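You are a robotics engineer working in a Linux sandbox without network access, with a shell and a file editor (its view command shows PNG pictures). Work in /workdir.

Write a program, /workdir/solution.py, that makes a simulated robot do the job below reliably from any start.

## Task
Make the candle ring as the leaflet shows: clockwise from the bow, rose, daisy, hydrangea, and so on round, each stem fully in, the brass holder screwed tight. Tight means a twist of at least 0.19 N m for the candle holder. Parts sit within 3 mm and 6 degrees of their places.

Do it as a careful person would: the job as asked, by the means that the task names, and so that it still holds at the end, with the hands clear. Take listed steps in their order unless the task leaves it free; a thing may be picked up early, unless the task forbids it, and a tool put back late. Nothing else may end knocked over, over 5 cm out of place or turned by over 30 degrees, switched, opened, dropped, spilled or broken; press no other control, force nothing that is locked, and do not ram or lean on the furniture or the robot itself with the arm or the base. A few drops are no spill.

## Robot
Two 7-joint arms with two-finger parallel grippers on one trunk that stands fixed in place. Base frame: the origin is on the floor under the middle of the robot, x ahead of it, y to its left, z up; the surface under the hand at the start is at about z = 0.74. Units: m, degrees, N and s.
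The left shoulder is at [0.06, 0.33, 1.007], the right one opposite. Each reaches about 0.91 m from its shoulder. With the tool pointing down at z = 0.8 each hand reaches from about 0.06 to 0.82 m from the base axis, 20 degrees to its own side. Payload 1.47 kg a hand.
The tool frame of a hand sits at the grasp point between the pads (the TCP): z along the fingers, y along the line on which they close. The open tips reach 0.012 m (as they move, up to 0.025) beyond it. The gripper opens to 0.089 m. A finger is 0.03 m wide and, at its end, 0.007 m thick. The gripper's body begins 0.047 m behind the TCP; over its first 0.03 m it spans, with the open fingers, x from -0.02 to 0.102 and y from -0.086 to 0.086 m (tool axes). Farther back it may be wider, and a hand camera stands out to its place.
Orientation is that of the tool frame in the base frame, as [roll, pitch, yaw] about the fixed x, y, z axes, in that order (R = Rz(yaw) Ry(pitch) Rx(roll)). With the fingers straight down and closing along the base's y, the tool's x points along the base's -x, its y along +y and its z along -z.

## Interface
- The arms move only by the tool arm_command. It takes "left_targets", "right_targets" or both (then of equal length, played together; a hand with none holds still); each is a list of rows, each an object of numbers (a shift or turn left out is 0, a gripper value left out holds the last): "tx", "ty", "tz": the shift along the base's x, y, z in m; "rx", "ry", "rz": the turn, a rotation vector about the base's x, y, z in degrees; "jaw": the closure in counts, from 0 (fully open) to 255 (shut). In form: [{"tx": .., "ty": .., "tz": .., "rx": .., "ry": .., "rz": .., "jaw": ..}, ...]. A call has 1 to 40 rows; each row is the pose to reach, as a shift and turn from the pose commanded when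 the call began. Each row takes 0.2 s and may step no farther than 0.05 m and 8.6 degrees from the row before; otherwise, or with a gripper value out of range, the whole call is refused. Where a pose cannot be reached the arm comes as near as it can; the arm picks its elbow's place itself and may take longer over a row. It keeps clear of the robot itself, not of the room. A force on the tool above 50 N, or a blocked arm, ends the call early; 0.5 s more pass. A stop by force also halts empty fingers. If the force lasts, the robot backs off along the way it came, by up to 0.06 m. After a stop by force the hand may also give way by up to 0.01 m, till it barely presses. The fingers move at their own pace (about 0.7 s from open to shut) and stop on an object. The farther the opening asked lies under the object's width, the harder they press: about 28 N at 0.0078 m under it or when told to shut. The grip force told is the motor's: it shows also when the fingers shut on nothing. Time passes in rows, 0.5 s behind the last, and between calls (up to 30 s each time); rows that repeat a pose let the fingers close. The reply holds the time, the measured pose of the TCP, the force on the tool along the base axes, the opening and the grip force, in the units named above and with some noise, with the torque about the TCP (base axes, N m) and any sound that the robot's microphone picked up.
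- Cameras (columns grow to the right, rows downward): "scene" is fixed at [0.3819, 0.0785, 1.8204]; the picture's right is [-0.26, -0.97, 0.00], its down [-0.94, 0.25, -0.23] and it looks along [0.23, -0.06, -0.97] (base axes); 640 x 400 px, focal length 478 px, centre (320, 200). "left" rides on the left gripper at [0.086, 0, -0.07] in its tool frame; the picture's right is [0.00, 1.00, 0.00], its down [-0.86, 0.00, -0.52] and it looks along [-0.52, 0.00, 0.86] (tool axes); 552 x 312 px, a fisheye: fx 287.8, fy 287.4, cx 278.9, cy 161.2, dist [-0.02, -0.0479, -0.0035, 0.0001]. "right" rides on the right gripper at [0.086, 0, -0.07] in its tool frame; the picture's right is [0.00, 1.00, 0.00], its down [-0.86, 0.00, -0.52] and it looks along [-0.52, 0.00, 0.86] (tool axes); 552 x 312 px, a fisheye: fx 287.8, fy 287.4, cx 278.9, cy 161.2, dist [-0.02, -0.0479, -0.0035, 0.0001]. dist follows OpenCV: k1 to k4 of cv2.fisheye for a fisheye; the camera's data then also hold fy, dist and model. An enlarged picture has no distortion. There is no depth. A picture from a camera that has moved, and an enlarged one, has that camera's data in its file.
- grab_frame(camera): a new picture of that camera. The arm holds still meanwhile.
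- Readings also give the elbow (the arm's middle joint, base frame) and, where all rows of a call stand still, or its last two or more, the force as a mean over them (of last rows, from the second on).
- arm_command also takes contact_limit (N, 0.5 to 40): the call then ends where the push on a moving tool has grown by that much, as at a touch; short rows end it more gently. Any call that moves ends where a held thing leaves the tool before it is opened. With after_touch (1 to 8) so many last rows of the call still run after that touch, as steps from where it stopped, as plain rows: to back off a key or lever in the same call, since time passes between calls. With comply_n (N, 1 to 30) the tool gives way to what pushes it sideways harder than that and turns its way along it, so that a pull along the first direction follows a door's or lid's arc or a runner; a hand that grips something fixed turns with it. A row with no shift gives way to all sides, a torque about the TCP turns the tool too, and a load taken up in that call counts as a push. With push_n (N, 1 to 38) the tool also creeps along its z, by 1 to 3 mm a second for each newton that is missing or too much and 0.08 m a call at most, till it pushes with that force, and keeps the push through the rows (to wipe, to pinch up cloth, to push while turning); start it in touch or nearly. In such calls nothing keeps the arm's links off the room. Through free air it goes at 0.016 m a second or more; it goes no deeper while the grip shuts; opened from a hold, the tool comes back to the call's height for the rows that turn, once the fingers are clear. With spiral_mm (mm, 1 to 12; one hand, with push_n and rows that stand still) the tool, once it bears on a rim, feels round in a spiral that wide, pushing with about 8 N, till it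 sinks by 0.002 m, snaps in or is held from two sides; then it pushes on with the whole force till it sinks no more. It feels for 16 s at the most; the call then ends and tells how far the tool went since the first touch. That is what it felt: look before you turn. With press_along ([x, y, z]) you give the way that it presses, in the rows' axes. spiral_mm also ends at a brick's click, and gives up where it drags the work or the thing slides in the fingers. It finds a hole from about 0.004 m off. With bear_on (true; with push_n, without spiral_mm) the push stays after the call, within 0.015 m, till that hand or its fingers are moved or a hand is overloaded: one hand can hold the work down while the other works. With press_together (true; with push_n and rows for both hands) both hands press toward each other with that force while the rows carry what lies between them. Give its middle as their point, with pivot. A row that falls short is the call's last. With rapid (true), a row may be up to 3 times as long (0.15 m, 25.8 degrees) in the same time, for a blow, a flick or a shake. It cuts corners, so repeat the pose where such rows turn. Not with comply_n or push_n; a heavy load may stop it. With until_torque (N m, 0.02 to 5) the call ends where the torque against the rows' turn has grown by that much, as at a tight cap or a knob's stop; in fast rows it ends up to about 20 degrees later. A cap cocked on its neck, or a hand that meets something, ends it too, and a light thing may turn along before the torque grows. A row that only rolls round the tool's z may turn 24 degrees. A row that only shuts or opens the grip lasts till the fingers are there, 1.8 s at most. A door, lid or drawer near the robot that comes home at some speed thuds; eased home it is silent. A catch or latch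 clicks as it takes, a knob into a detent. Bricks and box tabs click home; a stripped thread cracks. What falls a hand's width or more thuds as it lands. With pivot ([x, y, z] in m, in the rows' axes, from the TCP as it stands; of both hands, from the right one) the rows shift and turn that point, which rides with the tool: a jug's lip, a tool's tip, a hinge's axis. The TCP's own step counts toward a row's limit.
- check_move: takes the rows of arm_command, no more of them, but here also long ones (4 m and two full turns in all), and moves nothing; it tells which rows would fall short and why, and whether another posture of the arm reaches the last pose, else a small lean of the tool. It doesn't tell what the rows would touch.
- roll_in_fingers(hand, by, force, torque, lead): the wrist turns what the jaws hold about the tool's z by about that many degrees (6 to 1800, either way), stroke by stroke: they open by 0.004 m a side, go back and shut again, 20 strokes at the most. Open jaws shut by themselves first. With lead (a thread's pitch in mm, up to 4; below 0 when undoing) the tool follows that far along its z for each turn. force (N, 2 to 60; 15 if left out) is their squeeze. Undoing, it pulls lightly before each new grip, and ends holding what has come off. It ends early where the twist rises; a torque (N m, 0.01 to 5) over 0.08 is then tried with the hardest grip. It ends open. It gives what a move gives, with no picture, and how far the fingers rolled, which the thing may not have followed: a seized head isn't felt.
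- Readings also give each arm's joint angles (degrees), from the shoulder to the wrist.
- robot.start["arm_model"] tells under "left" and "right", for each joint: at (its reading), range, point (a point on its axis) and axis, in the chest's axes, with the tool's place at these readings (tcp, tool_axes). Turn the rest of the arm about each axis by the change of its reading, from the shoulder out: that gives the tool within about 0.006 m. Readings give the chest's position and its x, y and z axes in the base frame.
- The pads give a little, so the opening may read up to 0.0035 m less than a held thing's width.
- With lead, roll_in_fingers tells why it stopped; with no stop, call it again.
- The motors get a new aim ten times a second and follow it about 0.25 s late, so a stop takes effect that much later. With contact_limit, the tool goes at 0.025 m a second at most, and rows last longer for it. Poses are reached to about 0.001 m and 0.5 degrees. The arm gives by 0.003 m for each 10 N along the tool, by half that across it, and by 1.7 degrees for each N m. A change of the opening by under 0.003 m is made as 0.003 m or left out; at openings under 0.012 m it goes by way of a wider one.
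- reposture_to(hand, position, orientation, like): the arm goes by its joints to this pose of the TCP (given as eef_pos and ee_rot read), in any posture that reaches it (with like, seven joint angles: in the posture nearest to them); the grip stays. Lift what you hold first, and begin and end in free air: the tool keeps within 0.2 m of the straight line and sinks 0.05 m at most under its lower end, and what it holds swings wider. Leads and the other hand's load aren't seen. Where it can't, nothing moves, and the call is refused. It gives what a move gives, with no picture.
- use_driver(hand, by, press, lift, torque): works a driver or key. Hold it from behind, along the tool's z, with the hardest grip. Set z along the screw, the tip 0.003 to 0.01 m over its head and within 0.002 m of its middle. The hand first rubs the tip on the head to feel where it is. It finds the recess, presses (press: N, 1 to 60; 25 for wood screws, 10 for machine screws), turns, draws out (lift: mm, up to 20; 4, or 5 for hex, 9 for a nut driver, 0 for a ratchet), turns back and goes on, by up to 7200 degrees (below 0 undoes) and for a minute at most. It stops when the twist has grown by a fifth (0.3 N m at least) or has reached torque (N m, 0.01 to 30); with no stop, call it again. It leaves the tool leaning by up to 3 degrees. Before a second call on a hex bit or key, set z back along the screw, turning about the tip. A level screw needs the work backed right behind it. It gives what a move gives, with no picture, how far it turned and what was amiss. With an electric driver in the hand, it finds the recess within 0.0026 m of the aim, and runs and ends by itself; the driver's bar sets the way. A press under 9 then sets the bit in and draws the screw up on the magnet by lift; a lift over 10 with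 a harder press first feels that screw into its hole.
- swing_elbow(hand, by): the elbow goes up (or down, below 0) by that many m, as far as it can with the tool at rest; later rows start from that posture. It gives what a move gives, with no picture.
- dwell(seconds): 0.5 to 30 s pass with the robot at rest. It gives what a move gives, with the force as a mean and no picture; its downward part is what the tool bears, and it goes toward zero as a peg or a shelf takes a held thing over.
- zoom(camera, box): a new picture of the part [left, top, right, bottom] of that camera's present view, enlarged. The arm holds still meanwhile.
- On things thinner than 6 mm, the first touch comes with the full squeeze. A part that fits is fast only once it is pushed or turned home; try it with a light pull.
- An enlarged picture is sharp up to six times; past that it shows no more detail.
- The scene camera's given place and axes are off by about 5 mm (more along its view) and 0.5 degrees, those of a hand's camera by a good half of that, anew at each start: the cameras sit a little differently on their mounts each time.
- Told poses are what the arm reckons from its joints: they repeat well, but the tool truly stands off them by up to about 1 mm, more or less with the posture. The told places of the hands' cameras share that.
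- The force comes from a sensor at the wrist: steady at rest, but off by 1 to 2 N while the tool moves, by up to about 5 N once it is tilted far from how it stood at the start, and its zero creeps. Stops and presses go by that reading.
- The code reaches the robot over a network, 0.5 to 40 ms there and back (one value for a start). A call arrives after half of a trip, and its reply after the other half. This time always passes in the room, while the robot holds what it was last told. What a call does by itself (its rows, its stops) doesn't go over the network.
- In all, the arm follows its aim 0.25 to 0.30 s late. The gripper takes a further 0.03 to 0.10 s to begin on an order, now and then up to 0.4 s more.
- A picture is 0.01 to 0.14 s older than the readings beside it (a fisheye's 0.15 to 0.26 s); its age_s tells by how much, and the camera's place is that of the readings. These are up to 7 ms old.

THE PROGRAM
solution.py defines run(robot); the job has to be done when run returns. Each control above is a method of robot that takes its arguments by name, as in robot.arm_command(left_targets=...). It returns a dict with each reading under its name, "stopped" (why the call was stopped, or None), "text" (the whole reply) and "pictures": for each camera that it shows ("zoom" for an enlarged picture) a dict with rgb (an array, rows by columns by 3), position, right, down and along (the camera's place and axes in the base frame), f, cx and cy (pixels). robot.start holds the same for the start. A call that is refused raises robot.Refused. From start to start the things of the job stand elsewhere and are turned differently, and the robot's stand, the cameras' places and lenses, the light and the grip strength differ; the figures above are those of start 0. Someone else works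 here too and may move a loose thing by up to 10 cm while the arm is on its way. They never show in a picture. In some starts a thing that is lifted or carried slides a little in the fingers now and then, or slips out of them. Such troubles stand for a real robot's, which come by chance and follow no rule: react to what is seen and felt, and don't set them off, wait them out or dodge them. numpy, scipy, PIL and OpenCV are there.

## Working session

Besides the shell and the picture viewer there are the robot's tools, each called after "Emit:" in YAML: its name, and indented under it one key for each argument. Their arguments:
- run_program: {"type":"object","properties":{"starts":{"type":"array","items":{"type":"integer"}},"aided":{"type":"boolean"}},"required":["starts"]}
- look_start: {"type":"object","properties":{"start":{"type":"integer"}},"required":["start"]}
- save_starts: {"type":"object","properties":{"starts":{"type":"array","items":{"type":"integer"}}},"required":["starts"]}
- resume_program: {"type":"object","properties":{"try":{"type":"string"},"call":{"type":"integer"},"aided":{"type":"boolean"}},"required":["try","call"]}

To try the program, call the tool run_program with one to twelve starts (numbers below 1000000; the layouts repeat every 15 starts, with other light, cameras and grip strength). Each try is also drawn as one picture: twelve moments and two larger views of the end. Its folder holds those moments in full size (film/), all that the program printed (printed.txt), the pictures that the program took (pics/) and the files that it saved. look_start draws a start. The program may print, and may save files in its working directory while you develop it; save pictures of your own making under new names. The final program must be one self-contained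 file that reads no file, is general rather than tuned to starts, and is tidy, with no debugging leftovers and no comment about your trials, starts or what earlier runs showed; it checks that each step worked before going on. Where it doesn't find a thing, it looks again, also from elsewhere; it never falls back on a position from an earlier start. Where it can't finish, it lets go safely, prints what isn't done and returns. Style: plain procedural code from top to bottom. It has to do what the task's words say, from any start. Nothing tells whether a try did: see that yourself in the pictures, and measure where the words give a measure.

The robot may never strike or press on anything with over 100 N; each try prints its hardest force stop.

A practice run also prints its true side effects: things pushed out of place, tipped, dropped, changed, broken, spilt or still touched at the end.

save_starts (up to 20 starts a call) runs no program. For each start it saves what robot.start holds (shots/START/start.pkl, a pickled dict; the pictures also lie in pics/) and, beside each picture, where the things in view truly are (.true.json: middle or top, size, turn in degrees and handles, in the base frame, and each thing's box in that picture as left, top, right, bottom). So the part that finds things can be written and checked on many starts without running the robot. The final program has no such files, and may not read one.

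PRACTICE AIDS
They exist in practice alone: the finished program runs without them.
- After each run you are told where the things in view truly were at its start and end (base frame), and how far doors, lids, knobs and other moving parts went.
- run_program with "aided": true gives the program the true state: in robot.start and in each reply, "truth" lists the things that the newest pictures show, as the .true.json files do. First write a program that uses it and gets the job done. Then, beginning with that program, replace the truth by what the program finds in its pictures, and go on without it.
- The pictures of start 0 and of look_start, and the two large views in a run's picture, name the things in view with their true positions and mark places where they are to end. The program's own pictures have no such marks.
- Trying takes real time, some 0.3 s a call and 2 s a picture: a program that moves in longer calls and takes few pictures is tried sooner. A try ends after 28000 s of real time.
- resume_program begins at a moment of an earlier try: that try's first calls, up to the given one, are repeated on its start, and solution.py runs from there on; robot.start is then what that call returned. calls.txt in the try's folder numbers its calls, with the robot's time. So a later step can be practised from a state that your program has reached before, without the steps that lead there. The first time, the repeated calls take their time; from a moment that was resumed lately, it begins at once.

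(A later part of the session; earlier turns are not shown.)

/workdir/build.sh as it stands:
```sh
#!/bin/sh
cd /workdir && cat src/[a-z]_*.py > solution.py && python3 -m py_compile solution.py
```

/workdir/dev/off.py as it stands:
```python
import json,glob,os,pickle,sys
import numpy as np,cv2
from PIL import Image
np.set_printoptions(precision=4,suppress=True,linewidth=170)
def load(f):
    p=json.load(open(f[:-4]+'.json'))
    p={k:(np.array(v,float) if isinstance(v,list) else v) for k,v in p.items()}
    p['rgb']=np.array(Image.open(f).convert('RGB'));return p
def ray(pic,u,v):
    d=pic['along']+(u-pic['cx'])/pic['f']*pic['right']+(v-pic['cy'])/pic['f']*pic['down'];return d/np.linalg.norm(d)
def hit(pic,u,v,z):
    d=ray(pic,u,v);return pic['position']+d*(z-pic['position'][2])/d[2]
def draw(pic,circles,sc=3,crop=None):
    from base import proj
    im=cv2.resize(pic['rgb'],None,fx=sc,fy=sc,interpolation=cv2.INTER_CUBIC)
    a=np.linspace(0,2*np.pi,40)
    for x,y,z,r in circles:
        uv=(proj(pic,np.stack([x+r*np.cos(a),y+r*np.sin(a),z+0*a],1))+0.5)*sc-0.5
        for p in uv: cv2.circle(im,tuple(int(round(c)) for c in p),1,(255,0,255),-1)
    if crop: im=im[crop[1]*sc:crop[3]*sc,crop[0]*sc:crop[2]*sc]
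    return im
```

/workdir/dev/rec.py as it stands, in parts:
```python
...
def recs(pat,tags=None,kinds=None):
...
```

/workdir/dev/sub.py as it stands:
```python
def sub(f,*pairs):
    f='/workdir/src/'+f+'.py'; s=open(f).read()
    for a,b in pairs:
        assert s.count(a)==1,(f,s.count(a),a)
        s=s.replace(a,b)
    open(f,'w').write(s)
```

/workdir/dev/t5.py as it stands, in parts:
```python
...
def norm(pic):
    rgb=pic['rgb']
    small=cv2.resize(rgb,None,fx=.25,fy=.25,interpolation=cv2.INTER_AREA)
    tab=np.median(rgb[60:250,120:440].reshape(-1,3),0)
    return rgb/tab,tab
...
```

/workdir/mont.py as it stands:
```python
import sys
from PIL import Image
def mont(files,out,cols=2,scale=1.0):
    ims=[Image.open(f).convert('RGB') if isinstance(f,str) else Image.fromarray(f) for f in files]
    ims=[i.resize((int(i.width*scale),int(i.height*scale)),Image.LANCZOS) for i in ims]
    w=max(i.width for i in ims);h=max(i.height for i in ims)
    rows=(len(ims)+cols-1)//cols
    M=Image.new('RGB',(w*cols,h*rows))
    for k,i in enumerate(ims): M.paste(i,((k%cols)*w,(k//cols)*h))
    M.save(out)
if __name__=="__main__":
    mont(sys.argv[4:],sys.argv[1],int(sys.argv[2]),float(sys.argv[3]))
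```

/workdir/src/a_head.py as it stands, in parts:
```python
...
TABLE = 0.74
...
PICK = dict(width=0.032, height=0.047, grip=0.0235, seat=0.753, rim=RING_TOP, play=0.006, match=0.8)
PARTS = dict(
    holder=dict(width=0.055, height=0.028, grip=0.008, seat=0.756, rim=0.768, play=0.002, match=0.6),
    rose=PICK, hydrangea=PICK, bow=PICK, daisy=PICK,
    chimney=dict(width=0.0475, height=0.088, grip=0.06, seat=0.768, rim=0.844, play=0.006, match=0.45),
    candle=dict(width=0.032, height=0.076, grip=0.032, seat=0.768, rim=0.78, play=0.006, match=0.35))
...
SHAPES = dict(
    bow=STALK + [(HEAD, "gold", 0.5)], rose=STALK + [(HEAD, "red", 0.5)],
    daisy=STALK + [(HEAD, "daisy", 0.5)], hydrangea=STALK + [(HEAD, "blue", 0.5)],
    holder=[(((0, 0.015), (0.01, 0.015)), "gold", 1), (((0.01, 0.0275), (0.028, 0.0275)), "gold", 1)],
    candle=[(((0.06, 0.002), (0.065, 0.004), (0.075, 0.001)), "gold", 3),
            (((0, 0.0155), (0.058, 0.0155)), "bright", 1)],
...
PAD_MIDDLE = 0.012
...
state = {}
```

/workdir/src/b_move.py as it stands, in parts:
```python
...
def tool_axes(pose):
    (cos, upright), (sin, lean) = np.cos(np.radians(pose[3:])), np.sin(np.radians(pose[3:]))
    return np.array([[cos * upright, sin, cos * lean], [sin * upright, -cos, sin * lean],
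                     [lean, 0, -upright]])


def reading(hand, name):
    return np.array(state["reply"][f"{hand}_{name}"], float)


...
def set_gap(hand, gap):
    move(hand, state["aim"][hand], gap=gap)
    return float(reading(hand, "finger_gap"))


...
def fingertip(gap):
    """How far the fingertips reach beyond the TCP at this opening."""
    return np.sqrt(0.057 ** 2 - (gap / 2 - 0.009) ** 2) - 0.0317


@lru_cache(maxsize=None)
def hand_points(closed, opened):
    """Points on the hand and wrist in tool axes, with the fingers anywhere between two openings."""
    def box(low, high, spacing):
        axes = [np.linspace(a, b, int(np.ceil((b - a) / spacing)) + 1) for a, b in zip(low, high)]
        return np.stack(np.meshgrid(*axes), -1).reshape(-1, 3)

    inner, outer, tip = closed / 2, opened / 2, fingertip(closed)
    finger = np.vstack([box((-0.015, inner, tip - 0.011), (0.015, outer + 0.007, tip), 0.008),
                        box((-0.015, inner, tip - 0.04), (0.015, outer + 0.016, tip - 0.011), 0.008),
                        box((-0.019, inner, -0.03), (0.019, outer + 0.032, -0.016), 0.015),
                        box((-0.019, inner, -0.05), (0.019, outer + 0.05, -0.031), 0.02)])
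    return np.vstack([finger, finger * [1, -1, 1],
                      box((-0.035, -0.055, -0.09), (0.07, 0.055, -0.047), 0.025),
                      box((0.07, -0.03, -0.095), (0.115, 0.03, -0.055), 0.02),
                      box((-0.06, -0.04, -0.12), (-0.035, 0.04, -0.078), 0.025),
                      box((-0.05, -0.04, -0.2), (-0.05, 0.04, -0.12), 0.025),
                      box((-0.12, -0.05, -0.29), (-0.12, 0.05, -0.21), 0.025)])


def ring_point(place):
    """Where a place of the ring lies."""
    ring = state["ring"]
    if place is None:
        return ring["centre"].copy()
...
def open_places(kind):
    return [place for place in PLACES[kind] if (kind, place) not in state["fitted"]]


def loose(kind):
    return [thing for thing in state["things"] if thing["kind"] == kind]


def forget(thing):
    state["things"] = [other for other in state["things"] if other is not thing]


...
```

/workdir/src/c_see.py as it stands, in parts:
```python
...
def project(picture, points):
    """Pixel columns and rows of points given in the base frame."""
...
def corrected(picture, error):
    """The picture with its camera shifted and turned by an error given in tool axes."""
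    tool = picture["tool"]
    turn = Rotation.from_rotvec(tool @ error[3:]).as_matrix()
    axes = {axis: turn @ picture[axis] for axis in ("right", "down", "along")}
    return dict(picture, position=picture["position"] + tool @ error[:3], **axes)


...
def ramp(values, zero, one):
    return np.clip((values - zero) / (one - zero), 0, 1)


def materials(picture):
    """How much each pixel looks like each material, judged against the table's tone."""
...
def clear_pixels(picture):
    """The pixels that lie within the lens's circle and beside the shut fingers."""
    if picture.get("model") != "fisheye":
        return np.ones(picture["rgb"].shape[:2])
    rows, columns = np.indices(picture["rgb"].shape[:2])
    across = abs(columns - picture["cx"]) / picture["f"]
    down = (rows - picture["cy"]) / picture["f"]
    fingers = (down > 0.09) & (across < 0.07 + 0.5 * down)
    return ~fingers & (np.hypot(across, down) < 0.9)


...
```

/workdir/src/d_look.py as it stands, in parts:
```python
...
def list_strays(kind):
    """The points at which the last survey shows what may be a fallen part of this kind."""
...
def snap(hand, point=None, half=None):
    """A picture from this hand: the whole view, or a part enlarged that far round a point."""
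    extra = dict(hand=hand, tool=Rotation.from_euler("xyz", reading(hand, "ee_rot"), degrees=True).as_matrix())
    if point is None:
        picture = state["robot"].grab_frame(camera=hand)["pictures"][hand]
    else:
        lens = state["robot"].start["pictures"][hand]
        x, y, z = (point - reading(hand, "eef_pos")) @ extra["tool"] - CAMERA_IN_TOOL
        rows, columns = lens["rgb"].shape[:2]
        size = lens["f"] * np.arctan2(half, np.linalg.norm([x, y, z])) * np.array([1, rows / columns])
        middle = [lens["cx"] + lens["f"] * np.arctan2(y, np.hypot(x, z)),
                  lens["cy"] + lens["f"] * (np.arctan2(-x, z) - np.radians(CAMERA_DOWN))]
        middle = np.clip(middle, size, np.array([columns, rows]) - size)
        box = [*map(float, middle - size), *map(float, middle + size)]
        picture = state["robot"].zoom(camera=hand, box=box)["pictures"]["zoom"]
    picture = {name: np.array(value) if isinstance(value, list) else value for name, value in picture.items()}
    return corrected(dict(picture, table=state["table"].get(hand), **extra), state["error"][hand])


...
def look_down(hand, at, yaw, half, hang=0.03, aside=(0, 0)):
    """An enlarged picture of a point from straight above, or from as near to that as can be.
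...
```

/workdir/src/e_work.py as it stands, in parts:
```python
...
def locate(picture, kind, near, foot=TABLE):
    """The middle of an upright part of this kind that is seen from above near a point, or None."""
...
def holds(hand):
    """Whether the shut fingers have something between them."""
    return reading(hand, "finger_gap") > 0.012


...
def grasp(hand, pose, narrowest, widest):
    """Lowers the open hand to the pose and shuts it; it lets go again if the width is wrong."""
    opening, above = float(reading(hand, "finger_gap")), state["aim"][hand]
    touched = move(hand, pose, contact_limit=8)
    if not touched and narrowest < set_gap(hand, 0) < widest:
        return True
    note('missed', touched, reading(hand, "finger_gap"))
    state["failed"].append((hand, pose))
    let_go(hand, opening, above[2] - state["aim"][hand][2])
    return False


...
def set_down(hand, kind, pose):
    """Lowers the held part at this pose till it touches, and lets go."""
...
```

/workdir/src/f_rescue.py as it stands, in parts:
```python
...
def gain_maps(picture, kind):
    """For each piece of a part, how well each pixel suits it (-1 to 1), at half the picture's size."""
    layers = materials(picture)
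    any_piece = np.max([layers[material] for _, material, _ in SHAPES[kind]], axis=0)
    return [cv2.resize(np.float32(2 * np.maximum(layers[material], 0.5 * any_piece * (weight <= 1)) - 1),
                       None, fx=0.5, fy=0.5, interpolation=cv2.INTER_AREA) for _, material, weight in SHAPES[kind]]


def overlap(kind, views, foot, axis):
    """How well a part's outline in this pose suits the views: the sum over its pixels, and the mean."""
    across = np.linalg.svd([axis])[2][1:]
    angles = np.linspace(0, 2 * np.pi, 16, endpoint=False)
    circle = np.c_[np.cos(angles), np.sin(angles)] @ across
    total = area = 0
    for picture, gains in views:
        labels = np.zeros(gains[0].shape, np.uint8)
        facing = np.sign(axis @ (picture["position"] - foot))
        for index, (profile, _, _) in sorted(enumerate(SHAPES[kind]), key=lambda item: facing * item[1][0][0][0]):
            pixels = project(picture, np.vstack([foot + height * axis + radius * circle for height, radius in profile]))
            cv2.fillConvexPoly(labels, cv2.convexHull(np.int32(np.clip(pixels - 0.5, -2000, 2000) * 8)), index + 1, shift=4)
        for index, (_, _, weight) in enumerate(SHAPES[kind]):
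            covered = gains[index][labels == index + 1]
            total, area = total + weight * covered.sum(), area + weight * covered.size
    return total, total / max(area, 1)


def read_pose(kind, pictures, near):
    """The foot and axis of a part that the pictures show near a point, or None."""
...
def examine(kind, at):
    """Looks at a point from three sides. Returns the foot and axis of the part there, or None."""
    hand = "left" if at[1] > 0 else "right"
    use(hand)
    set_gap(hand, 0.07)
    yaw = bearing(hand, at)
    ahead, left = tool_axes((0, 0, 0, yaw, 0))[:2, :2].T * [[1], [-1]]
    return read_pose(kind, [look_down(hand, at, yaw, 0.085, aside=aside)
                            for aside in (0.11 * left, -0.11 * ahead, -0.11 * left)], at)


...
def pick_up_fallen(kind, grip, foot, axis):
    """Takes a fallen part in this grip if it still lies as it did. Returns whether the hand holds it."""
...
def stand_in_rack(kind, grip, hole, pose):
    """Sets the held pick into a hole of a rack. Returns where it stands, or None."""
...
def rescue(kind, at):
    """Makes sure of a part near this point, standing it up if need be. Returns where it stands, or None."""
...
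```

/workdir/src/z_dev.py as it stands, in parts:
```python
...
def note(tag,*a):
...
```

```bash
cd /workdir && grep -v -E "creep|stroke" runs/019_start31/log.txt | cut -c1-150 | sed -n '/JOB (.candle/,$p' | head -50; python3 dev/rec.py 019_start42 3 0.7 48 49 50
```

```text
645 #87 c389 JOB ('candle', None, 'left', 8, '[500.1 171.6]')
649 #88 c392   close candle [-0.9 -0.7] err [-0.8 -1.1] tilt 0 z 0.778
652 #89 c395   score candle 0.66923714
656 #89 c397   grip (497 171 799 y-18 t8) gap 0.0317
656 #89 c398 STOP arm_command stopped in row 6 (left hand): the held thing left the tool; the commanded pose is now the measured one
656 #89 c398 SOUND thud
658 #90 c399   ring 9 False [0.0 0.0] [2.5 -1.8] t
673 #98 c415 survey 2 ch ca [704.9 55.2] 14
690 #101 c424   FIT candle [518.1 145.3 740.0] lean 0 head 0 q -0.01 [0.1 -0.7 0.0] tilt 0 z 0.778
690 #101 c424   RESCUED candle None
704 #104 c433   FIT candle [295.0 -580.3 755.5] lean 90 head -166 q 0.05 [-259.9 -735.4 -22.5] tilt 0 z 0.778
704 #104 c433   RESCUED candle None
713 #107 c440   FIT candle [375.5 -585.2 755.5] lean 90 head -180 q 0.13 [-180.5 -731.2 -22.5] tilt 0 z 0.778
713 #107 c440   RESCUED candle None
721 #110 c447   FIT candle [487.3 -592.1 755.5] lean 90 head -4 q -0.46 [7.2 -741.0 -22.5] tilt 0 z 0.778
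721 #110 c447   RESCUED candle None
728 #113 c454   FIT candle [437.9 -585.0 755.5] lean 90 head 180 q 0.01 [-118.1 -730.8 -22.5] tilt 0 z 0.778
728 #113 c454   RESCUED candle None
737 #116 c461   FIT candle [330.3 -582.7 755.5] lean 90 head -171 q 0.25 [-225.3 -734.3 -22.5] tilt 0 z 0.778
737 #116 c461   RESCUED candle None
745 #119 c468   FIT candle [567.1 -586.3 755.5] lean 90 head -10 q -0.35 [86.6 -738.6 -22.5] tilt 0 z 0.778
745 #119 c468   RESCUED candle None
745 #119 c468 JOB None
759 #127 c482 survey 2 ch ca [704.7 55.1] 14
776 #130 c491   FIT candle [517.4 145.1 740.0] lean 0 head 0 q 0.01 [-0.6 -0.9 0.0] tilt 0 z 0.778
776 #130 c491   RESCUED candle None
788 #133 c500   FIT candle [380.0 -583.3 755.5] lean 90 head -176 q 0.21 [-175.9 -732.0 -22.5] tilt 0 z 0.778
788 #133 c500   RESCUED candle None
796 #136 c507   FIT candle [291.6 -580.8 755.5] lean 90 head -166 q 0.03 [-263.2 -736.2 -22.5] tilt 0 z 0.778
796 #136 c507   RESCUED candle None
805 #139 c514   FIT candle [442.2 -585.6 755.5] lean 90 head 178 q 0.14 [-113.8 -730.4 -22.5] tilt 0 z 0.778
805 #139 c514   RESCUED candle None
814 #142 c521   FIT candle [903.4 -588.8 755.5] lean 90 head -7 q 0.17 [423.2 -739.2 -22.5] tilt 0 z 0.778
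814 #142 c521   RESCUED candle None
824 #145 c528   FIT candle [325.8 -581.0 755.5] lean 90 head -167 q 0.19 [-229.3 -735.3 -22.5] tilt 0 z 0.778
824 #145 c528   RESCUED candle None
833 #148 c535   FIT candle [565.8 -589.6 755.5] lean 90 head -7 q -0.38 [85.5 -740.1 -22.5] tilt 0 z 0.778
833 #148 c535   RESCUED candle None
833 #148 c535 JOB None
849 #156 c549 survey 2 ch ca [704.5 55.2] 14
867 #159 c558   FIT candle [518.0 145.2 740.0] lean 0 head 0 q 0.01 [0.0 -0.8 0.0] tilt 0 z 0.778
867 #159 c558   RESCUED candle None
880 #162 c567   FIT candle [300.0 -580.7 755.5] lean 90 head -168 q 0.03 [-255.2 -734.3 -22.5] tilt 0 z 0.778
880 #162 c567   RESCUED candle None
889 #165 c574   FIT candle [375.7 -582.9 755.5] lean 90 head -173 q 0.17 [-180.1 -733.3 -22.5] tilt 0 z 0.778
889 #165 c574   RESCUED candle None
896 #168 c581   FIT candle [514.0 -592.8 755.5] lean 90 head -3 q -0.40 [34.0 -740.7 -22.5] tilt 0 z 0.778
896 #168 c581   RESCUED candle None
905 #171 c588   FIT candle [851.5 -588.9 755.5] lean 90 head -10 q 0.20 [370.9 -741.7 -22.5] tilt 0 z 0.778
905 #171 c588   RESCUED candle None
```

View /workdir/pics/a.png

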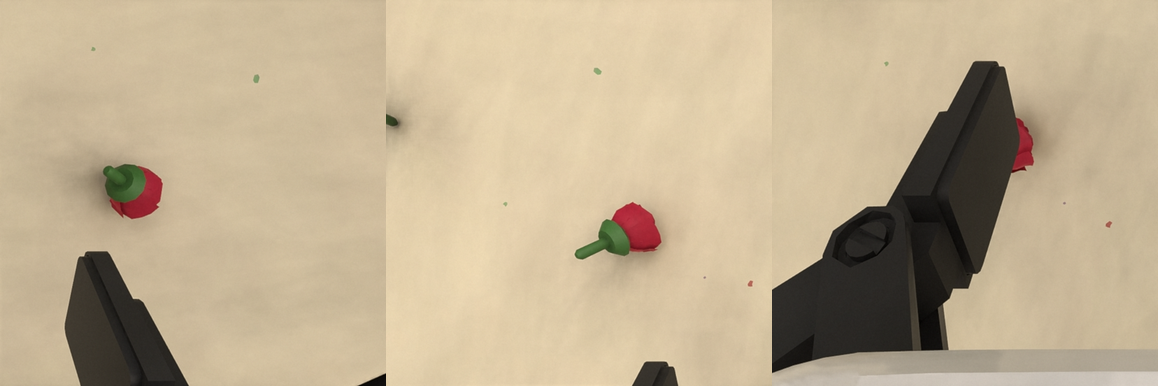

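```bash
cd /workdir && python3 - <<'E'
import sys; sys.path.insert(0,'dev')
from sub import sub
sub('c_see',('''    """The pixels that lie within the lens's circle and beside the shut fingers."""
    if picture.get("model") != "fisheye":
        return np.ones(picture["rgb"].shape[:2])
    rows, columns = np.indices(picture["rgb"].shape[:2])
    across = abs(columns - picture["cx"]) / picture["f"]
    down = (rows - picture["cy"]) / picture["f"]
    fingers = (down > 0.09) & (across < 0.07 + 0.5 * down)
    return ~fingers & (np.hypot(across, down) < 0.9)
''','''    """The pixels that lie within the lens's circle and aren't hidden by the fingers."""
    rows, columns = np.indices(picture["rgb"].shape[:2])
    clear = np.uint8(np.hypot(columns - picture["cx"], rows - picture["cy"]) < 0.9 * picture["f"])
    for finger in picture["fingers"]:
        cv2.fillConvexPoly(clear, cv2.convexHull(np.int32(np.clip(project(picture, finger), -4000, 4000))), 0)
    return clear
'''))
sub('b_move',('''@lru_cache(maxsize=None)
def hand_points(closed, opened):
    """Points on the hand and wrist in tool axes, with the fingers anywhere between two openings."""
    def box(low, high, spacing):
        axes = [np.linspace(a, b, int(np.ceil((b - a) / spacing)) + 1) for a, b in zip(low, high)]
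        return np.stack(np.meshgrid(*axes), -1).reshape(-1, 3)

    inner, outer, tip = closed / 2, opened / 2, fingertip(closed)
    finger = np.vstack([box((-0.015, inner, tip - 0.011), (0.015, outer + 0.007, tip), 0.008),
                        box((-0.015, inner, tip - 0.04), (0.015, outer + 0.016, tip - 0.011), 0.008),
                        box((-0.019, inner, -0.03), (0.019, outer + 0.032, -0.016), 0.015),
                        box((-0.019, inner, -0.05), (0.019, outer + 0.05, -0.031), 0.02)])
    return np.vstack([finger, finger * [1, -1, 1],
''','''def box(low, high, spacing):
    """Points that fill a box."""
    axes = [np.linspace(a, b, int(np.ceil((b - a) / spacing)) + 1) for a, b in zip(low, high)]
    return np.stack(np.meshgrid(*axes), -1).reshape(-1, 3)


def finger_points(closed, opened):
    """Points on each of the two fingers in tool axes, anywhere between two openings."""
    inner, outer, tip = closed / 2, opened / 2, fingertip(closed)
    finger = np.vstack([box((-0.015, inner, tip - 0.011), (0.015, outer + 0.007, tip), 0.008),
                        box((-0.015, inner, tip - 0.04), (0.015, outer + 0.016, tip - 0.011), 0.008),
                        box((-0.019, inner, -0.03), (0.019, outer + 0.032, -0.016), 0.015),
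                        box((-0.019, inner, -0.05), (0.019, outer + 0.05, -0.031), 0.02)])
    return np.array([finger, finger * [1, -1, 1]])


@lru_cache(maxsize=None)
def hand_points(closed, opened):
    """Points on the hand and wrist in tool axes, with the fingers anywhere between two openings."""
    return np.vstack([*finger_points(closed, opened),
'''))
sub('d_look',('''    extra = dict(hand=hand, tool=Rotation.from_euler("xyz", reading(hand, "ee_rot"), degrees=True).as_matrix())
''','''    tool = Rotation.from_euler("xyz", reading(hand, "ee_rot"), degrees=True).as_matrix()
    gap = reading(hand, "finger_gap")
    fingers = finger_points(gap, gap) @ tool.T + reading(hand, "eef_pos")
'''),('@ extra["tool"] - CAM','@ tool - CAM'),
('''        box = [*map(float, middle - size), *map(float, middle + size)]
        picture = state["robot"].zoom(camera=hand, box=box)["pictures"]["zoom"]''','''        corners = [*map(float, middle - size), *map(float, middle + size)]
        picture = state["robot"].zoom(camera=hand, box=corners)["pictures"]["zoom"]'''),
('''    return corrected(dict(picture, table=state["table"].get(hand), **extra), state["error"][hand])''',
'''    picture.update(hand=hand, tool=tool, fingers=fingers, table=state["table"].get(hand))
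    return corrected(picture, state["error"][hand])'''))
sub('f_rescue',('''    """For each piece of a part, how well each pixel suits it (-1 to 1), at half the picture's size."""
    layers = materials(picture)
    any_piece = np.max([layers[material] for _, material, _ in SHAPES[kind]], axis=0)
    return [cv2.resize(np.float32(2 * np.maximum(layers[material], 0.5 * any_piece * (weight <= 1)) - 1),
                       None, fx=0.5, fy=0.5, interpolation=cv2.INTER_AREA) for _, material, weight in SHAPES[kind]]
''','''    """For each piece of a part, how well each pixel suits it (-1 to 1), at half the picture's size."""
    layers, clear = materials(picture), clear_pixels(picture)
    any_piece = np.max([layers[material] for _, material, _ in SHAPES[kind]], axis=0)
    gains = [2 * np.maximum(layers[material], 0.5 * any_piece * (weight <= 1)) - 1
             for _, material, weight in SHAPES[kind]]
    return [cv2.resize(np.float32(np.where(clear, gain, np.maximum(gain, 0))), None, fx=0.5, fy=0.5,
                       interpolation=cv2.INTER_AREA) for gain in gains]
'''),
('''total, area = total + weight * covered.sum(), area + weight * covered.size''','''total, area = total + weight * covered.sum(), area + weight * abs(covered).sum()'''),
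('''    set_gap(hand, 0.07)
    yaw''','''    set_gap(hand, 0)
    yaw'''))
E
cat >> dev/rec.py <<'E'
E
python3 - <<'E'
s=open('/workdir/dev/rec.py').read()
s=s.replace("            yield r\n","            if 'fingers' not in r['pic']: r['pic']['fingers']=finger_points(r['gap'],r['gap'])@r['pic']['tool'].T+r['pose'][:3]\n            yield r\n")
open('/workdir/dev/rec.py','w').write(s)
E
cat > dev/t25.py <<'E'
import sys; sys.path.insert(0,'dev')
from rec import *
R=[r for r in recs('019_start42') if r['n'] in (0,1,48,50,35,36)]
ims=[]
for r in R:
    c=clear_pixels(r['pic']); im=r['pic']['rgb'].copy(); im[c==0]=im[c==0]//2+np.array([0,0,120],np.uint8)
    ims.append(cv2.resize(im,(400,int(400*im.shape[0]/im.shape[1]))))
ims=[np.vstack([i,np.zeros((400-len(i),400,3),np.uint8)]) for i in ims]
Image.fromarray(np.vstack([np.hstack(ims[:3]),np.hstack(ims[3:])])).save('pics/a.png')
E
python3 dev/t25.py; cat dev/t23.py
```

```text
import sys,time; sys.path.insert(0,'dev')
from rec import *
for s in (44,45,46,48):
    R=list(recs('017_start%d'%s,('survey',))); pics=[r['pic'] for r in R]; state.update(R[0]['state'])
    T=next(recs('017_start%d'%s,('fallen',)))['truth']
    grid=make_grid((0.26,-0.64),(1.06,0.64),0.002); t0=time.time(); M=merge_views(pics,grid,{"stray "+k:partial(stray_likeness,k) for k in PARTS}); print(s,'%.1fs'%(time.time()-t0))
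    P=grid['points']; free=(np.min([np.linalg.norm(P-shoulder(h)[:2],axis=-1) for h in HANDS],0)<.91)&(leaflet_distance(np.dstack([P,np.full(P.shape[:2],TABLE)]))>.005)
    for k in ("bow","daisy","rose","candle"):
        o=[]
        for sc,p in peaks(M['stray '+k]*free,grid,0.04,0.05)[:5]:
            t=min(T,key=lambda t:np.linalg.norm(p-t['centre'][:2])); d=np.linalg.norm(p-t['centre'][:2]); n=NM.get(t['name'],t['name'].split()[0])
            o.append('%.2f:%s'%(sc,(n[:2]+str(t['tilt'])).upper() if d<.03 and n==k else n[:2]+str(t['tilt']) if d<.04 else 'ring' if np.linalg.norm(p-ring_point(None))<.13 else '(%.2f,%.2f)'%tuple(p)))
        print('  ',k[:4],[t['tilt'] for t in T if NM.get(t['name'],t['name'].split()[0])==k and t['tilt']>5],' '.join(o))
```

View /workdir/pics/a.png

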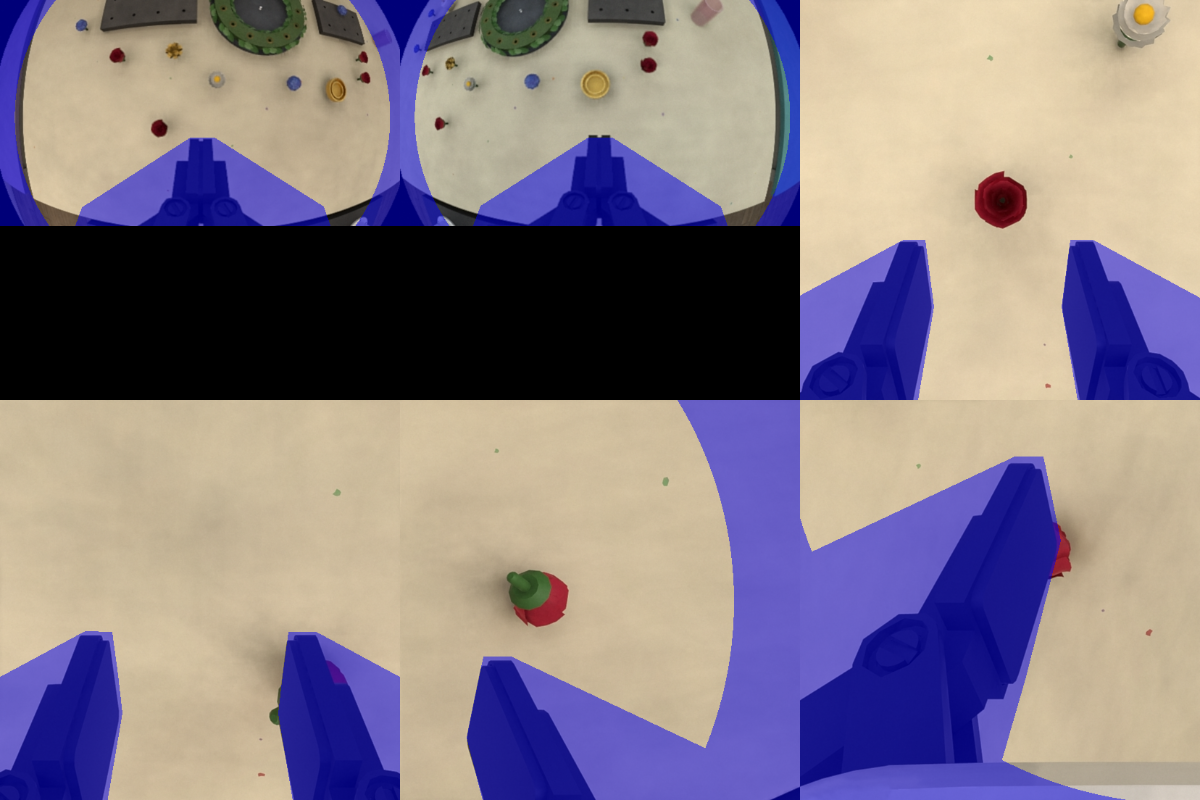

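```bash
cd /workdir && python3 - <<'E'
import sys; sys.path.insert(0,'dev')
from sub import sub
sub('c_see',('''    clear = np.uint8(np.hypot(columns - picture["cx"], rows - picture["cy"]) < 0.9 * picture["f"])
    for finger in picture["fingers"]:
        cv2.fillConvexPoly(clear, cv2.convexHull(np.int32(np.clip(project(picture, finger), -4000, 4000))), 0)
''','''    radius = 0.9 * picture["f"] if picture.get("model") == "fisheye" else np.inf
    clear = np.uint8(np.hypot(columns - picture["cx"], rows - picture["cy"]) < radius)
    for piece in picture["fingers"]:
        cv2.fillConvexPoly(clear, cv2.convexHull(np.int32(np.clip(project(picture, piece), -4000, 4000))), 0)
'''))
sub('b_move',('''def finger_points(closed, opened):
    """Points on each of the two fingers in tool axes, anywhere between two openings."""''','''def finger_pieces(closed, opened):
    """Points on each piece of the fingers in tool axes, anywhere between two openings."""'''),
('''    finger = np.vstack([box((-0.015, inner, tip - 0.011), (0.015, outer + 0.007, tip), 0.008),
                        box((-0.015, inner, tip - 0.04), (0.015, outer + 0.016, tip - 0.011), 0.008),
                        box((-0.019, inner, -0.03), (0.019, outer + 0.032, -0.016), 0.015),
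                        box((-0.019, inner, -0.05), (0.019, outer + 0.05, -0.031), 0.02)])
    return np.array([finger, finger * [1, -1, 1]])
''','''    finger = [box((-0.015, inner, tip - 0.011), (0.015, outer + 0.007, tip), 0.008),
              box((-0.015, inner, tip - 0.04), (0.015, outer + 0.016, tip - 0.011), 0.008),
              box((-0.019, inner, -0.03), (0.019, outer + 0.032, -0.016), 0.015),
              box((-0.019, inner, -0.05), (0.019, outer + 0.05, -0.031), 0.02)]
    return finger + [piece * [1, -1, 1] for piece in finger]
'''),('*finger_points(closed','*finger_pieces(closed'))
sub('d_look',('''    fingers = finger_points(gap, gap) @ tool.T + reading(hand, "eef_pos")''','''    fingers = [piece @ tool.T + reading(hand, "eef_pos") for piece in finger_pieces(gap, gap)]'''))
s=open('/workdir/dev/rec.py').read()
s=s.replace("finger_points(r['gap'],r['gap'])@r['pic']['tool'].T+r['pose'][:3]","[p@r['pic']['tool'].T+r['pose'][:3] for p in finger_pieces(r['gap'],r['gap'])]")
open('/workdir/dev/rec.py','w').write(s)
E
python3 dev/t25.py; python3 dev/t23.py; python3 dev/t24.py | tail -1; ls dev; grep -l list_things dev/*.py
```

```text
44 5.1s
   bow [] 0.12:da64 0.07:ring 0.06:BO0 0.05:ring 0.05:ring
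   dais [180, 64] 0.52:DA64 0.37:(0.84,0.11) 0.34:(0.85,0.19) 0.31:DA180 0.08:hy159
   rose [90, 180] 0.61:RO90 0.21:RO180
   cand [90] 0.68:CA90 0.33:(0.92,-0.62) 0.32:hy159 0.31:(0.47,-0.62) 0.30:ro180
45 5.2s
   bow [180] 0.33:BO180 0.08:ring 0.08:ring 0.08:ring 0.05:ro180
   dais [90, 90] 0.54:DA90 0.39:DA90 0.37:(0.86,0.02) 0.32:(0.86,0.11) 0.28:bo180
   rose [180, 180] 0.21:RO180 0.15:RO180
   cand [] 0.33:CA0 0.32:(0.47,-0.62) 0.32:(0.36,-0.62) 0.31:(0.91,-0.62) 0.29:(0.87,-0.62)
46 5.0s
   bow [64] 0.62:BO64 0.39:(0.57,0.08) 0.08:ring 0.07:ring 0.07:ring
   dais [180, 90] 0.58:DA90 0.46:bo64 0.38:(0.90,0.17) 0.37:(0.90,0.10) 0.35:DA180
   rose [113, 180] 0.55:RO113 0.18:RO180
   cand [] 0.37:CA0 0.36:(0.40,-0.57) 0.33:(0.68,0.20) 0.32:(0.73,-0.57) 0.31:(0.30,-0.59)
48 5.0s
   bow [90] 0.65:BO90 0.07:ro180 0.07:ring 0.07:ring 0.07:ring
   dais [90, 180] 0.48:DA90 0.43:bo90 0.41:(0.87,0.02) 0.36:(0.87,0.10) 0.32:DA180
   rose [180, 90] 0.61:RO90 0.12:RO180 0.10:ro180
   cand [90] 0.65:CA90 0.45:(0.74,0.39) 0.37:(0.70,-0.16) 0.37:(0.26,0.59) 0.35:(0.92,0.61)
bo180:-1/0.7 bo64:-3/2.2 bo90:-4/1.9 ca90:+0/1.0 ca90:+90/22.7 ch90:+0/0.6 ch90:+0/0.9 ch90:+0/1.4 ch90:+0/1.6 da180:-1/0.8 da180:-1/1.2 da64:-2/2.6 da90:-0/2.1 da90:-1/2.3 da90:-3/1.2 hy180:-1/0.6 hy180:-1/0.9 hy68:-2/1.0 hy90:-1/1.0 hy90:-3/0.8 hy90:-4/1.0 hy90:-6/1.5 ro113:-1/2.9 ro180:-2/1.2 ro180:-3/2.5 ro180:-3/2.9 ro90:-1/1.8 ro90:-2/1.1
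base.py
drop_tail.py
e1.py
e2.py
e3.py
e4.py
e5.py
e6.py
fix.pkl
kin.py
off.py
rec.py
stand_tail.py
sub.py
t1.py
t10.py
t11.py
t2.py
t20.py
t21.py
t22.py
t23.py
t24.py
t25.py
t3.py
t4.py
t5.py
t6.py
t7.py
t8.py
t9.py
truth.py
```

View /workdir/pics/a.png

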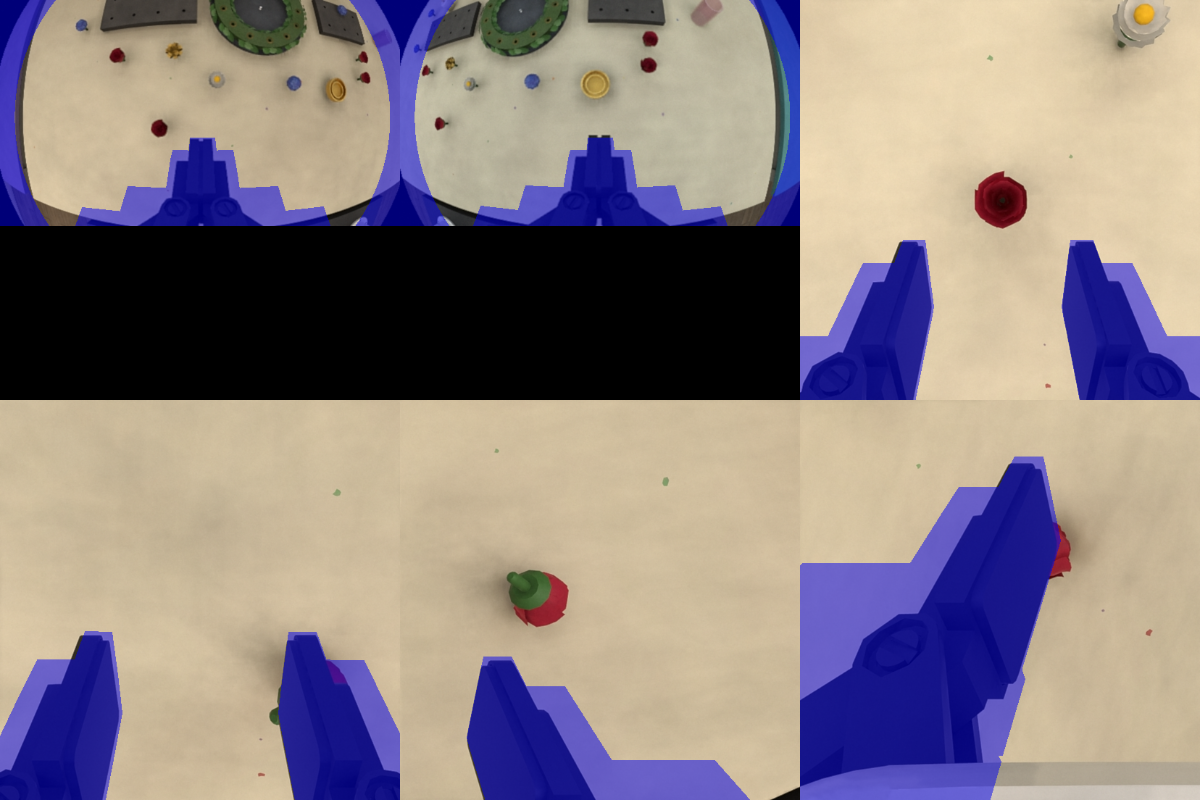

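```bash
cd /workdir && cat > dev/t26.py <<'E'
import sys; sys.path.insert(0,'dev')
from rec import *
R=[r for r in recs('017_*',('fallen',)) if 'battery' in r['target']['name']]+[r for r in recs('019_start31') if r['n'] in (99,100,101)]
pickle.dump(R,open('dev/candle.pkl','wb'))
ims=[]
for r in R:
    g=gain_maps(r['pic'],'candle'); im=cv2.resize(r['pic']['rgb'],(276,276),interpolation=cv2.INTER_AREA)
    ims.append(np.vstack([im,np.uint8(np.dstack([g[0],g[1],g[1]])*127+128)]))
Image.fromarray(np.hstack(ims)).resize((1800,400)).save('pics/a.png')
E
python3 dev/t26.py
```

```text
(no output)
```

View /workdir/pics/a.png

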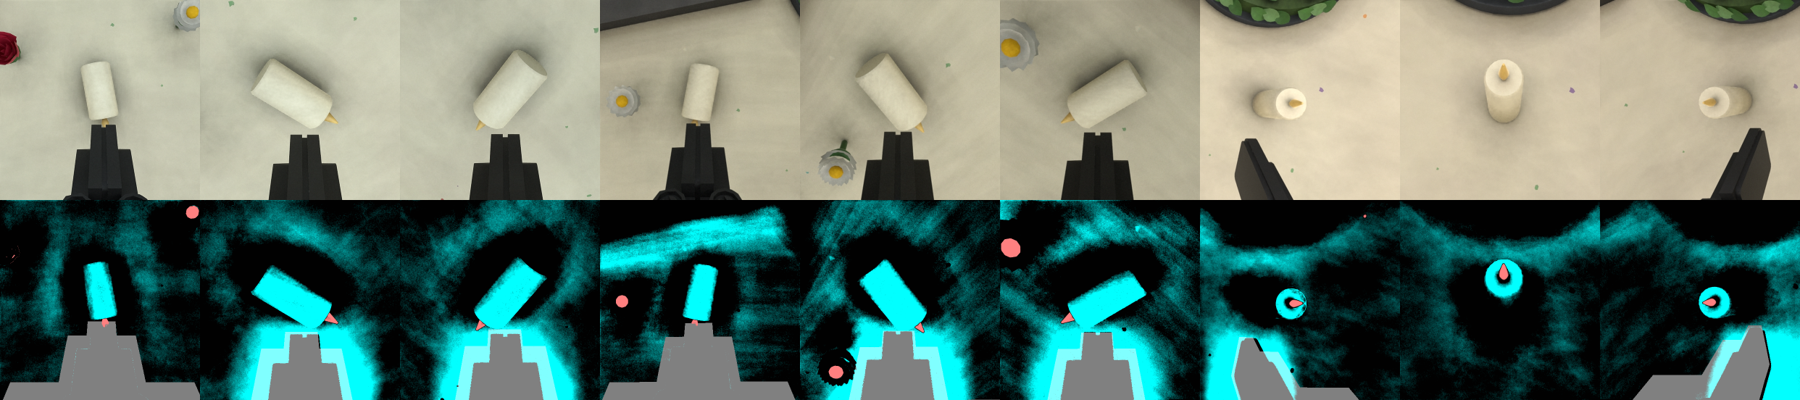

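```bash
cd /workdir && python3 - <<'E'
import sys; sys.path.insert(0,'dev')
from sub import sub
sub('c_see',('''    span = (int(0.35 * picture["f"]),) * 2
    usual = cv2.blur(light * layers["wax"], span) / (cv2.blur(layers["wax"], span) + 1e-3)
''','''    span, lit = (int(0.35 * picture["f"]),) * 2, layers["wax"] * ramp(light, -0.5, -0.3)
    usual = cv2.blur(light * lit, span) / (cv2.blur(lit, span) + 1e-3)
'''))
sub('f_rescue',('''def rescue(kind, at):
    """Makes sure of a part near this point, standing it up if need be. Returns where it stands, or None."""
    for _ in range(6):
        found = examine(kind, at)
        if found is None:
            return None
        foot, axis = found
''','''def rescue(kind, found):
    """Stands a part up that was found with this foot and axis. Returns where it stands, or None."""
    for _ in range(6):
        if found is None:
            return None
        foot, axis = found
'''),
('''        if not pick_up_fallen(kind, grip, foot, axis):
            continue
        if point is not None and PARTS[kind] is PICK:
            hole = stand_in_rack(kind, grip, point, pose)
            if hole is not None:
                return hole
            pose = grip["pose"]
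        if holds(grip["hand"]):
            at = (pose[:3] + PAD_MIDDLE * tool_axes(pose)[:, 2])[:2]
        set_down(grip["hand"], kind, pose)
    return None
''','''        if pick_up_fallen(kind, grip, foot, axis):
            if point is not None and PARTS[kind] is PICK:
                hole = stand_in_rack(kind, grip, point, pose)
                if hole is not None:
                    return hole
                pose = grip["pose"]
            if holds(grip["hand"]):
                at = (pose[:3] + PAD_MIDDLE * tool_axes(pose)[:, 2])[:2]
            set_down(grip["hand"], kind, pose)
        found = examine(kind, at)
    return None
'''),
('''    """Looks for the parts of this kind that are still needed, and sees to it that they stand."""
    standing = 0
    for thing in loose(kind) + [dict(at=point) for point in list_strays(kind)]:
        if standing == len(open_places(kind)):
            break
        if "kind" in thing or all(np.linalg.norm(thing["at"] - other["at"]) > 0.03 for other in loose(kind)):
            forget(thing)
            at = rescue(kind, thing["at"])
            note('rescued', kind, at)
            if at is not None:
                state["things"].append(dict(kind=kind, at=at))
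                standing += 1
''','''    """Looks for the parts of this kind that are still needed, and sees to it that they stand."""
    for thing in loose(kind) + [dict(at=point) for point in list_strays(kind)]:
        if "kind" not in thing and (len(loose(kind)) >= len(open_places(kind)) or any(
                np.linalg.norm(thing["at"] - other["at"]) < 0.03 for other in loose(kind))):
            continue
        found = examine(kind, thing["at"])
        if found:
            forget(thing)
            at = rescue(kind, found)
            note('rescued', kind, at)
            if at is not None:
                state["things"].append(dict(kind=kind, at=at))
'''))
E
python3 dev/t23.py | grep cand; python3 dev/t24.py | tail -1; ./build.sh
```

```text
   cand [90] 0.68:CA90 0.31:hy159 0.24:ro180 0.15:ro0 0.15:(0.78,0.17)
   cand [] 0.40:CA0 0.18:ro0 0.17:ro180 0.15:(0.47,-0.62) 0.14:ro180
   cand [] 0.37:CA0 0.20:(0.68,0.20) 0.16:ro0 0.13:(0.73,-0.57) 0.12:(0.81,-0.58)
   cand [90] 0.67:CA90 0.31:(0.74,0.39) 0.26:(0.26,0.59) 0.18:ro0 0.18:(0.74,-0.39)
bo180:-1/0.7 bo64:-3/2.2 bo90:-4/1.9 ca90:+0/0.5 ca90:+0/0.7 ch90:+0/0.6 ch90:+0/0.9 ch90:+0/1.4 ch90:+0/1.6 da180:-1/0.8 da180:-1/1.2 da64:-2/2.6 da90:-0/2.1 da90:-1/2.3 da90:-3/1.2 hy180:-1/0.6 hy180:-1/0.9 hy68:-2/1.0 hy90:-1/1.0 hy90:-3/0.8 hy90:-4/1.0 hy90:-6/1.5 ro113:-1/2.9 ro180:-2/1.2 ro180:-3/2.5 ro180:-3/2.9 ro90:-1/1.8 ro90:-2/1.1
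```

```bash
cd /workdir && python3 - <<'E'
import sys; sys.path.insert(0,'dev')
from sub import sub
sub('f_rescue',('''    return read_pose(kind, [look_down(hand, at, yaw, 0.085, aside=aside)
                            for aside in (0.11 * left, -0.11 * ahead, -0.11 * left)], at)
''','''    found = read_pose(kind, [look_down(hand, at, yaw, 0.085, aside=aside)
                             for aside in (0.11 * left, -0.11 * ahead, -0.11 * left)], at)
    if found is None and kind == "candle":
        at = locate(look_down(hand, at, yaw, 0.12), kind, at)
        return None if at is None else (np.array([*at, TABLE]), np.array([0, 0, 1]))
    return found
'''),
('''        found = examine(kind, thing["at"])
        if found:
            forget(thing)
            at = rescue(kind, found)
            note('rescued', kind, at)
            if at is not None:
                state["things"].append(dict(kind=kind, at=at))
''','''        forget(thing)
        at = rescue(kind, thing["at"])
        note('rescued', kind, at)
        if at is not None:
            state["things"].append(dict(kind=kind, at=at))
'''),
('''def rescue(kind, found):
    """Stands a part up that was found with this foot and axis. Returns where it stands, or None."""
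    for _ in range(6):
''','''def rescue(kind, at):
    """Makes sure of a part near this point, standing it up if need be. Returns where it stands, or None."""
    for _ in range(6):
        found = examine(kind, at)
'''),('''        found = examine(kind, at)
    return None
''','''    return None
'''))
E
./build.sh; cat > dev/lg.sh <<'E'
#!/bin/sh
# condensed log: only the unusual lines
grep -v -E " (creep|stroke|close [a-z]+ \[|score [a-z]+ (0\.9|1\.0)|grip \(|ring [0-9]+ True|held \(|touch \[|spiral \[|after [0-9]+ True|JOB \()" runs/$1/log.txt | cut -c1-${3:-135} | head -${2:-60}
E
chmod +x dev/lg.sh
```

```text
(no output)
```

Emit:
run_program:
  starts: [42,30]
  aided: true

```text
start 42: the program ran to its end; ended at 887 s after 554 calls; force stops 0; side effects: none; picture: runs/020_start42/film.png
truly, at the start (base frame, m): moss ring base middle [0.683, 0.028, 0.756], turned -2.0 degrees; daisy pick middle [0.793, 0.204, 0.763], turned 16.0 degrees; rose pick middle [0.419, 0.237, 0.763], turned 34.0 degrees; hydrangea pick middle [0.658, 0.444, 0.763], turned -176.0 degrees; bow pick middle [0.568, 0.213, 0.763], turned 90.0 degrees; rose pick middle [0.564, 0.329, 0.763], turned 36.0 degrees; daisy pick middle [0.509, 0.132, 0.763], turned 9.0 degrees; hydrangea pick middle [0.784, 0.414, 0.763], turned -30.0 degrees; rose pick middle [0.536, -0.249, 0.763], turned 95.0 degrees; hydrangea pick middle [0.507, -0.025, 0.763], turned -85.0 degrees; daisy pick middle [0.793, -0.219, 0.763], turned -21.0 degrees; daisy pick middle [0.794, -0.122, 0.763], turned 1.0 degrees; hydrangea pick middle [0.723, -0.214, 0.764], turned -90.0 degrees; rose pick middle [0.591, -0.254, 0.763], turned -101.0 degrees; battery candle middle [0.78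, 0.311, 0.778], turned -98.0 degrees; candle chimney middle [0.679, -0.396, 0.784], turned 105.0 degrees
truly, at the end (base frame, m): moss ring base middle [0.682, 0.028, 0.756], turned -3.0 degrees; daisy pick middle [0.744, 0.091, 0.776], turned 4.0 degrees; rose pick middle [0.708, 0.113, 0.776], turned 26.0 degrees; hydrangea pick middle [0.666, 0.115, 0.776], turned -177.0 degrees; bow pick middle [0.595, 0.022, 0.776], turned 73.0 degrees; rose pick middle [0.769, 0.014, 0.776], turned 13.0 degrees; daisy pick middle [0.628, 0.097, 0.776], turned 69.0 degrees; hydrangea pick middle [0.665, -0.271, 0.764], turned -129.0 degrees; rose pick middle [0.602, 0.064, 0.776], turned 148.0 degrees; hydrangea pick middle [0.608, -0.019, 0.776], turned -108.0 degrees; daisy pick middle [0.637, -0.048, 0.776], turned -33.0 degrees; daisy pick middle [0.752, -0.026, 0.776], turned 44.0 degrees; hydrangea pick middle [0.72, -0.052, 0.776], turned -80.0 degrees; rose pick middle [0.678, -0.06, 0.776], turned -81.0 degrees; battery candle middle [0.78, 0.311, 0.778], turned -98.0 degrees; candle chimney middle [0.679, -0.396, 0.784], turned 105.0 degrees
Not done: not every hydrangea is in its place, so the later steps are left out.
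cpu 101 fitted 13

start 30: the program ran to its end; ended at 763 s after 455 calls; force stops 0; side effects: none; picture: runs/020_start30/film.png
truly, at the start (base frame, m): moss ring base middle [0.655, 0.033, 0.756], turned -88.0 degrees; daisy pick middle [0.516, 0.269, 0.763], turned 85.0 degrees; rose pick middle [0.587, 0.344, 0.763], turned 25.0 degrees; hydrangea pick middle [0.658, 0.441, 0.763], turned 72.0 degrees; bow pick middle [0.494, 0.011, 0.763], turned -5.0 degrees; rose pick middle [0.817, 0.096, 0.763], turned -99.0 degrees; daisy pick middle [0.858, 0.331, 0.763], turned -130.0 degrees; hydrangea pick middle [0.501, 0.185, 0.763], turned 37.0 degrees; rose pick middle [0.816, -0.055, 0.763], turned -49.0 degrees; hydrangea pick middle [0.591, -0.358, 0.763], turned 174.0 degrees; daisy pick middle [0.449, -0.239, 0.763], turned -48.0 degrees; daisy pick middle [0.773, -0.277, 0.763], turned 26.0 degrees; hydrangea pick middle [0.696, -0.194, 0.764], turned -79.0 degrees; rose pick middle [0.477, -0.298, 0.763], turned 61.0 degrees; battery candle middle [0.573, 0.208, 0.778], turned 16.0 degrees; candle chimney middle [0.701, -0.39, 0.784], turned 95.0 degrees
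truly, at the end (base frame, m): moss ring base middle [0.653, 0.03, 0.756], turned -88.0 degrees; daisy pick middle [0.601, 0.101, 0.776], turned 127.0 degrees; rose pick middle [0.682, 0.113, 0.776], turned 5.0 degrees; hydrangea pick middle [0.641, 0.117, 0.776], turned 66.0 degrees; bow pick middle [0.566, 0.028, 0.776], turned 1.0 degrees; rose pick middle [0.739, 0.012, 0.776], turned -104.0 degrees; daisy pick middle [0.717, 0.09, 0.776], turned -160.0 degrees; hydrangea pick middle [0.738, 0.053, 0.776], turned -17.0 degrees; rose pick middle [0.646, -0.058, 0.776], turned -44.0 degrees; hydrangea pick middle [0.577, -0.014, 0.776], turned -60.0 degrees; daisy pick middle [0.606, -0.044, 0.776], turned -44.0 degrees; daisy pick middle [0.722, -0.026, 0.776], turned 66.0 degrees; hydrangea pick middle [0.688, -0.051, 0.776], turned -67.0 degrees; rose pick middle [0.575, 0.069, 0.776], turned 133.0 degrees; battery candle middle [0.654, 0.029, 0.806], turned 4.0 degrees; candle chimney middle [0.654, 0.03, 0.812], turned 132.0 degrees
Not done: 1 of the picks are no longer seen in their holes.
cpu 47 fitted 16
```

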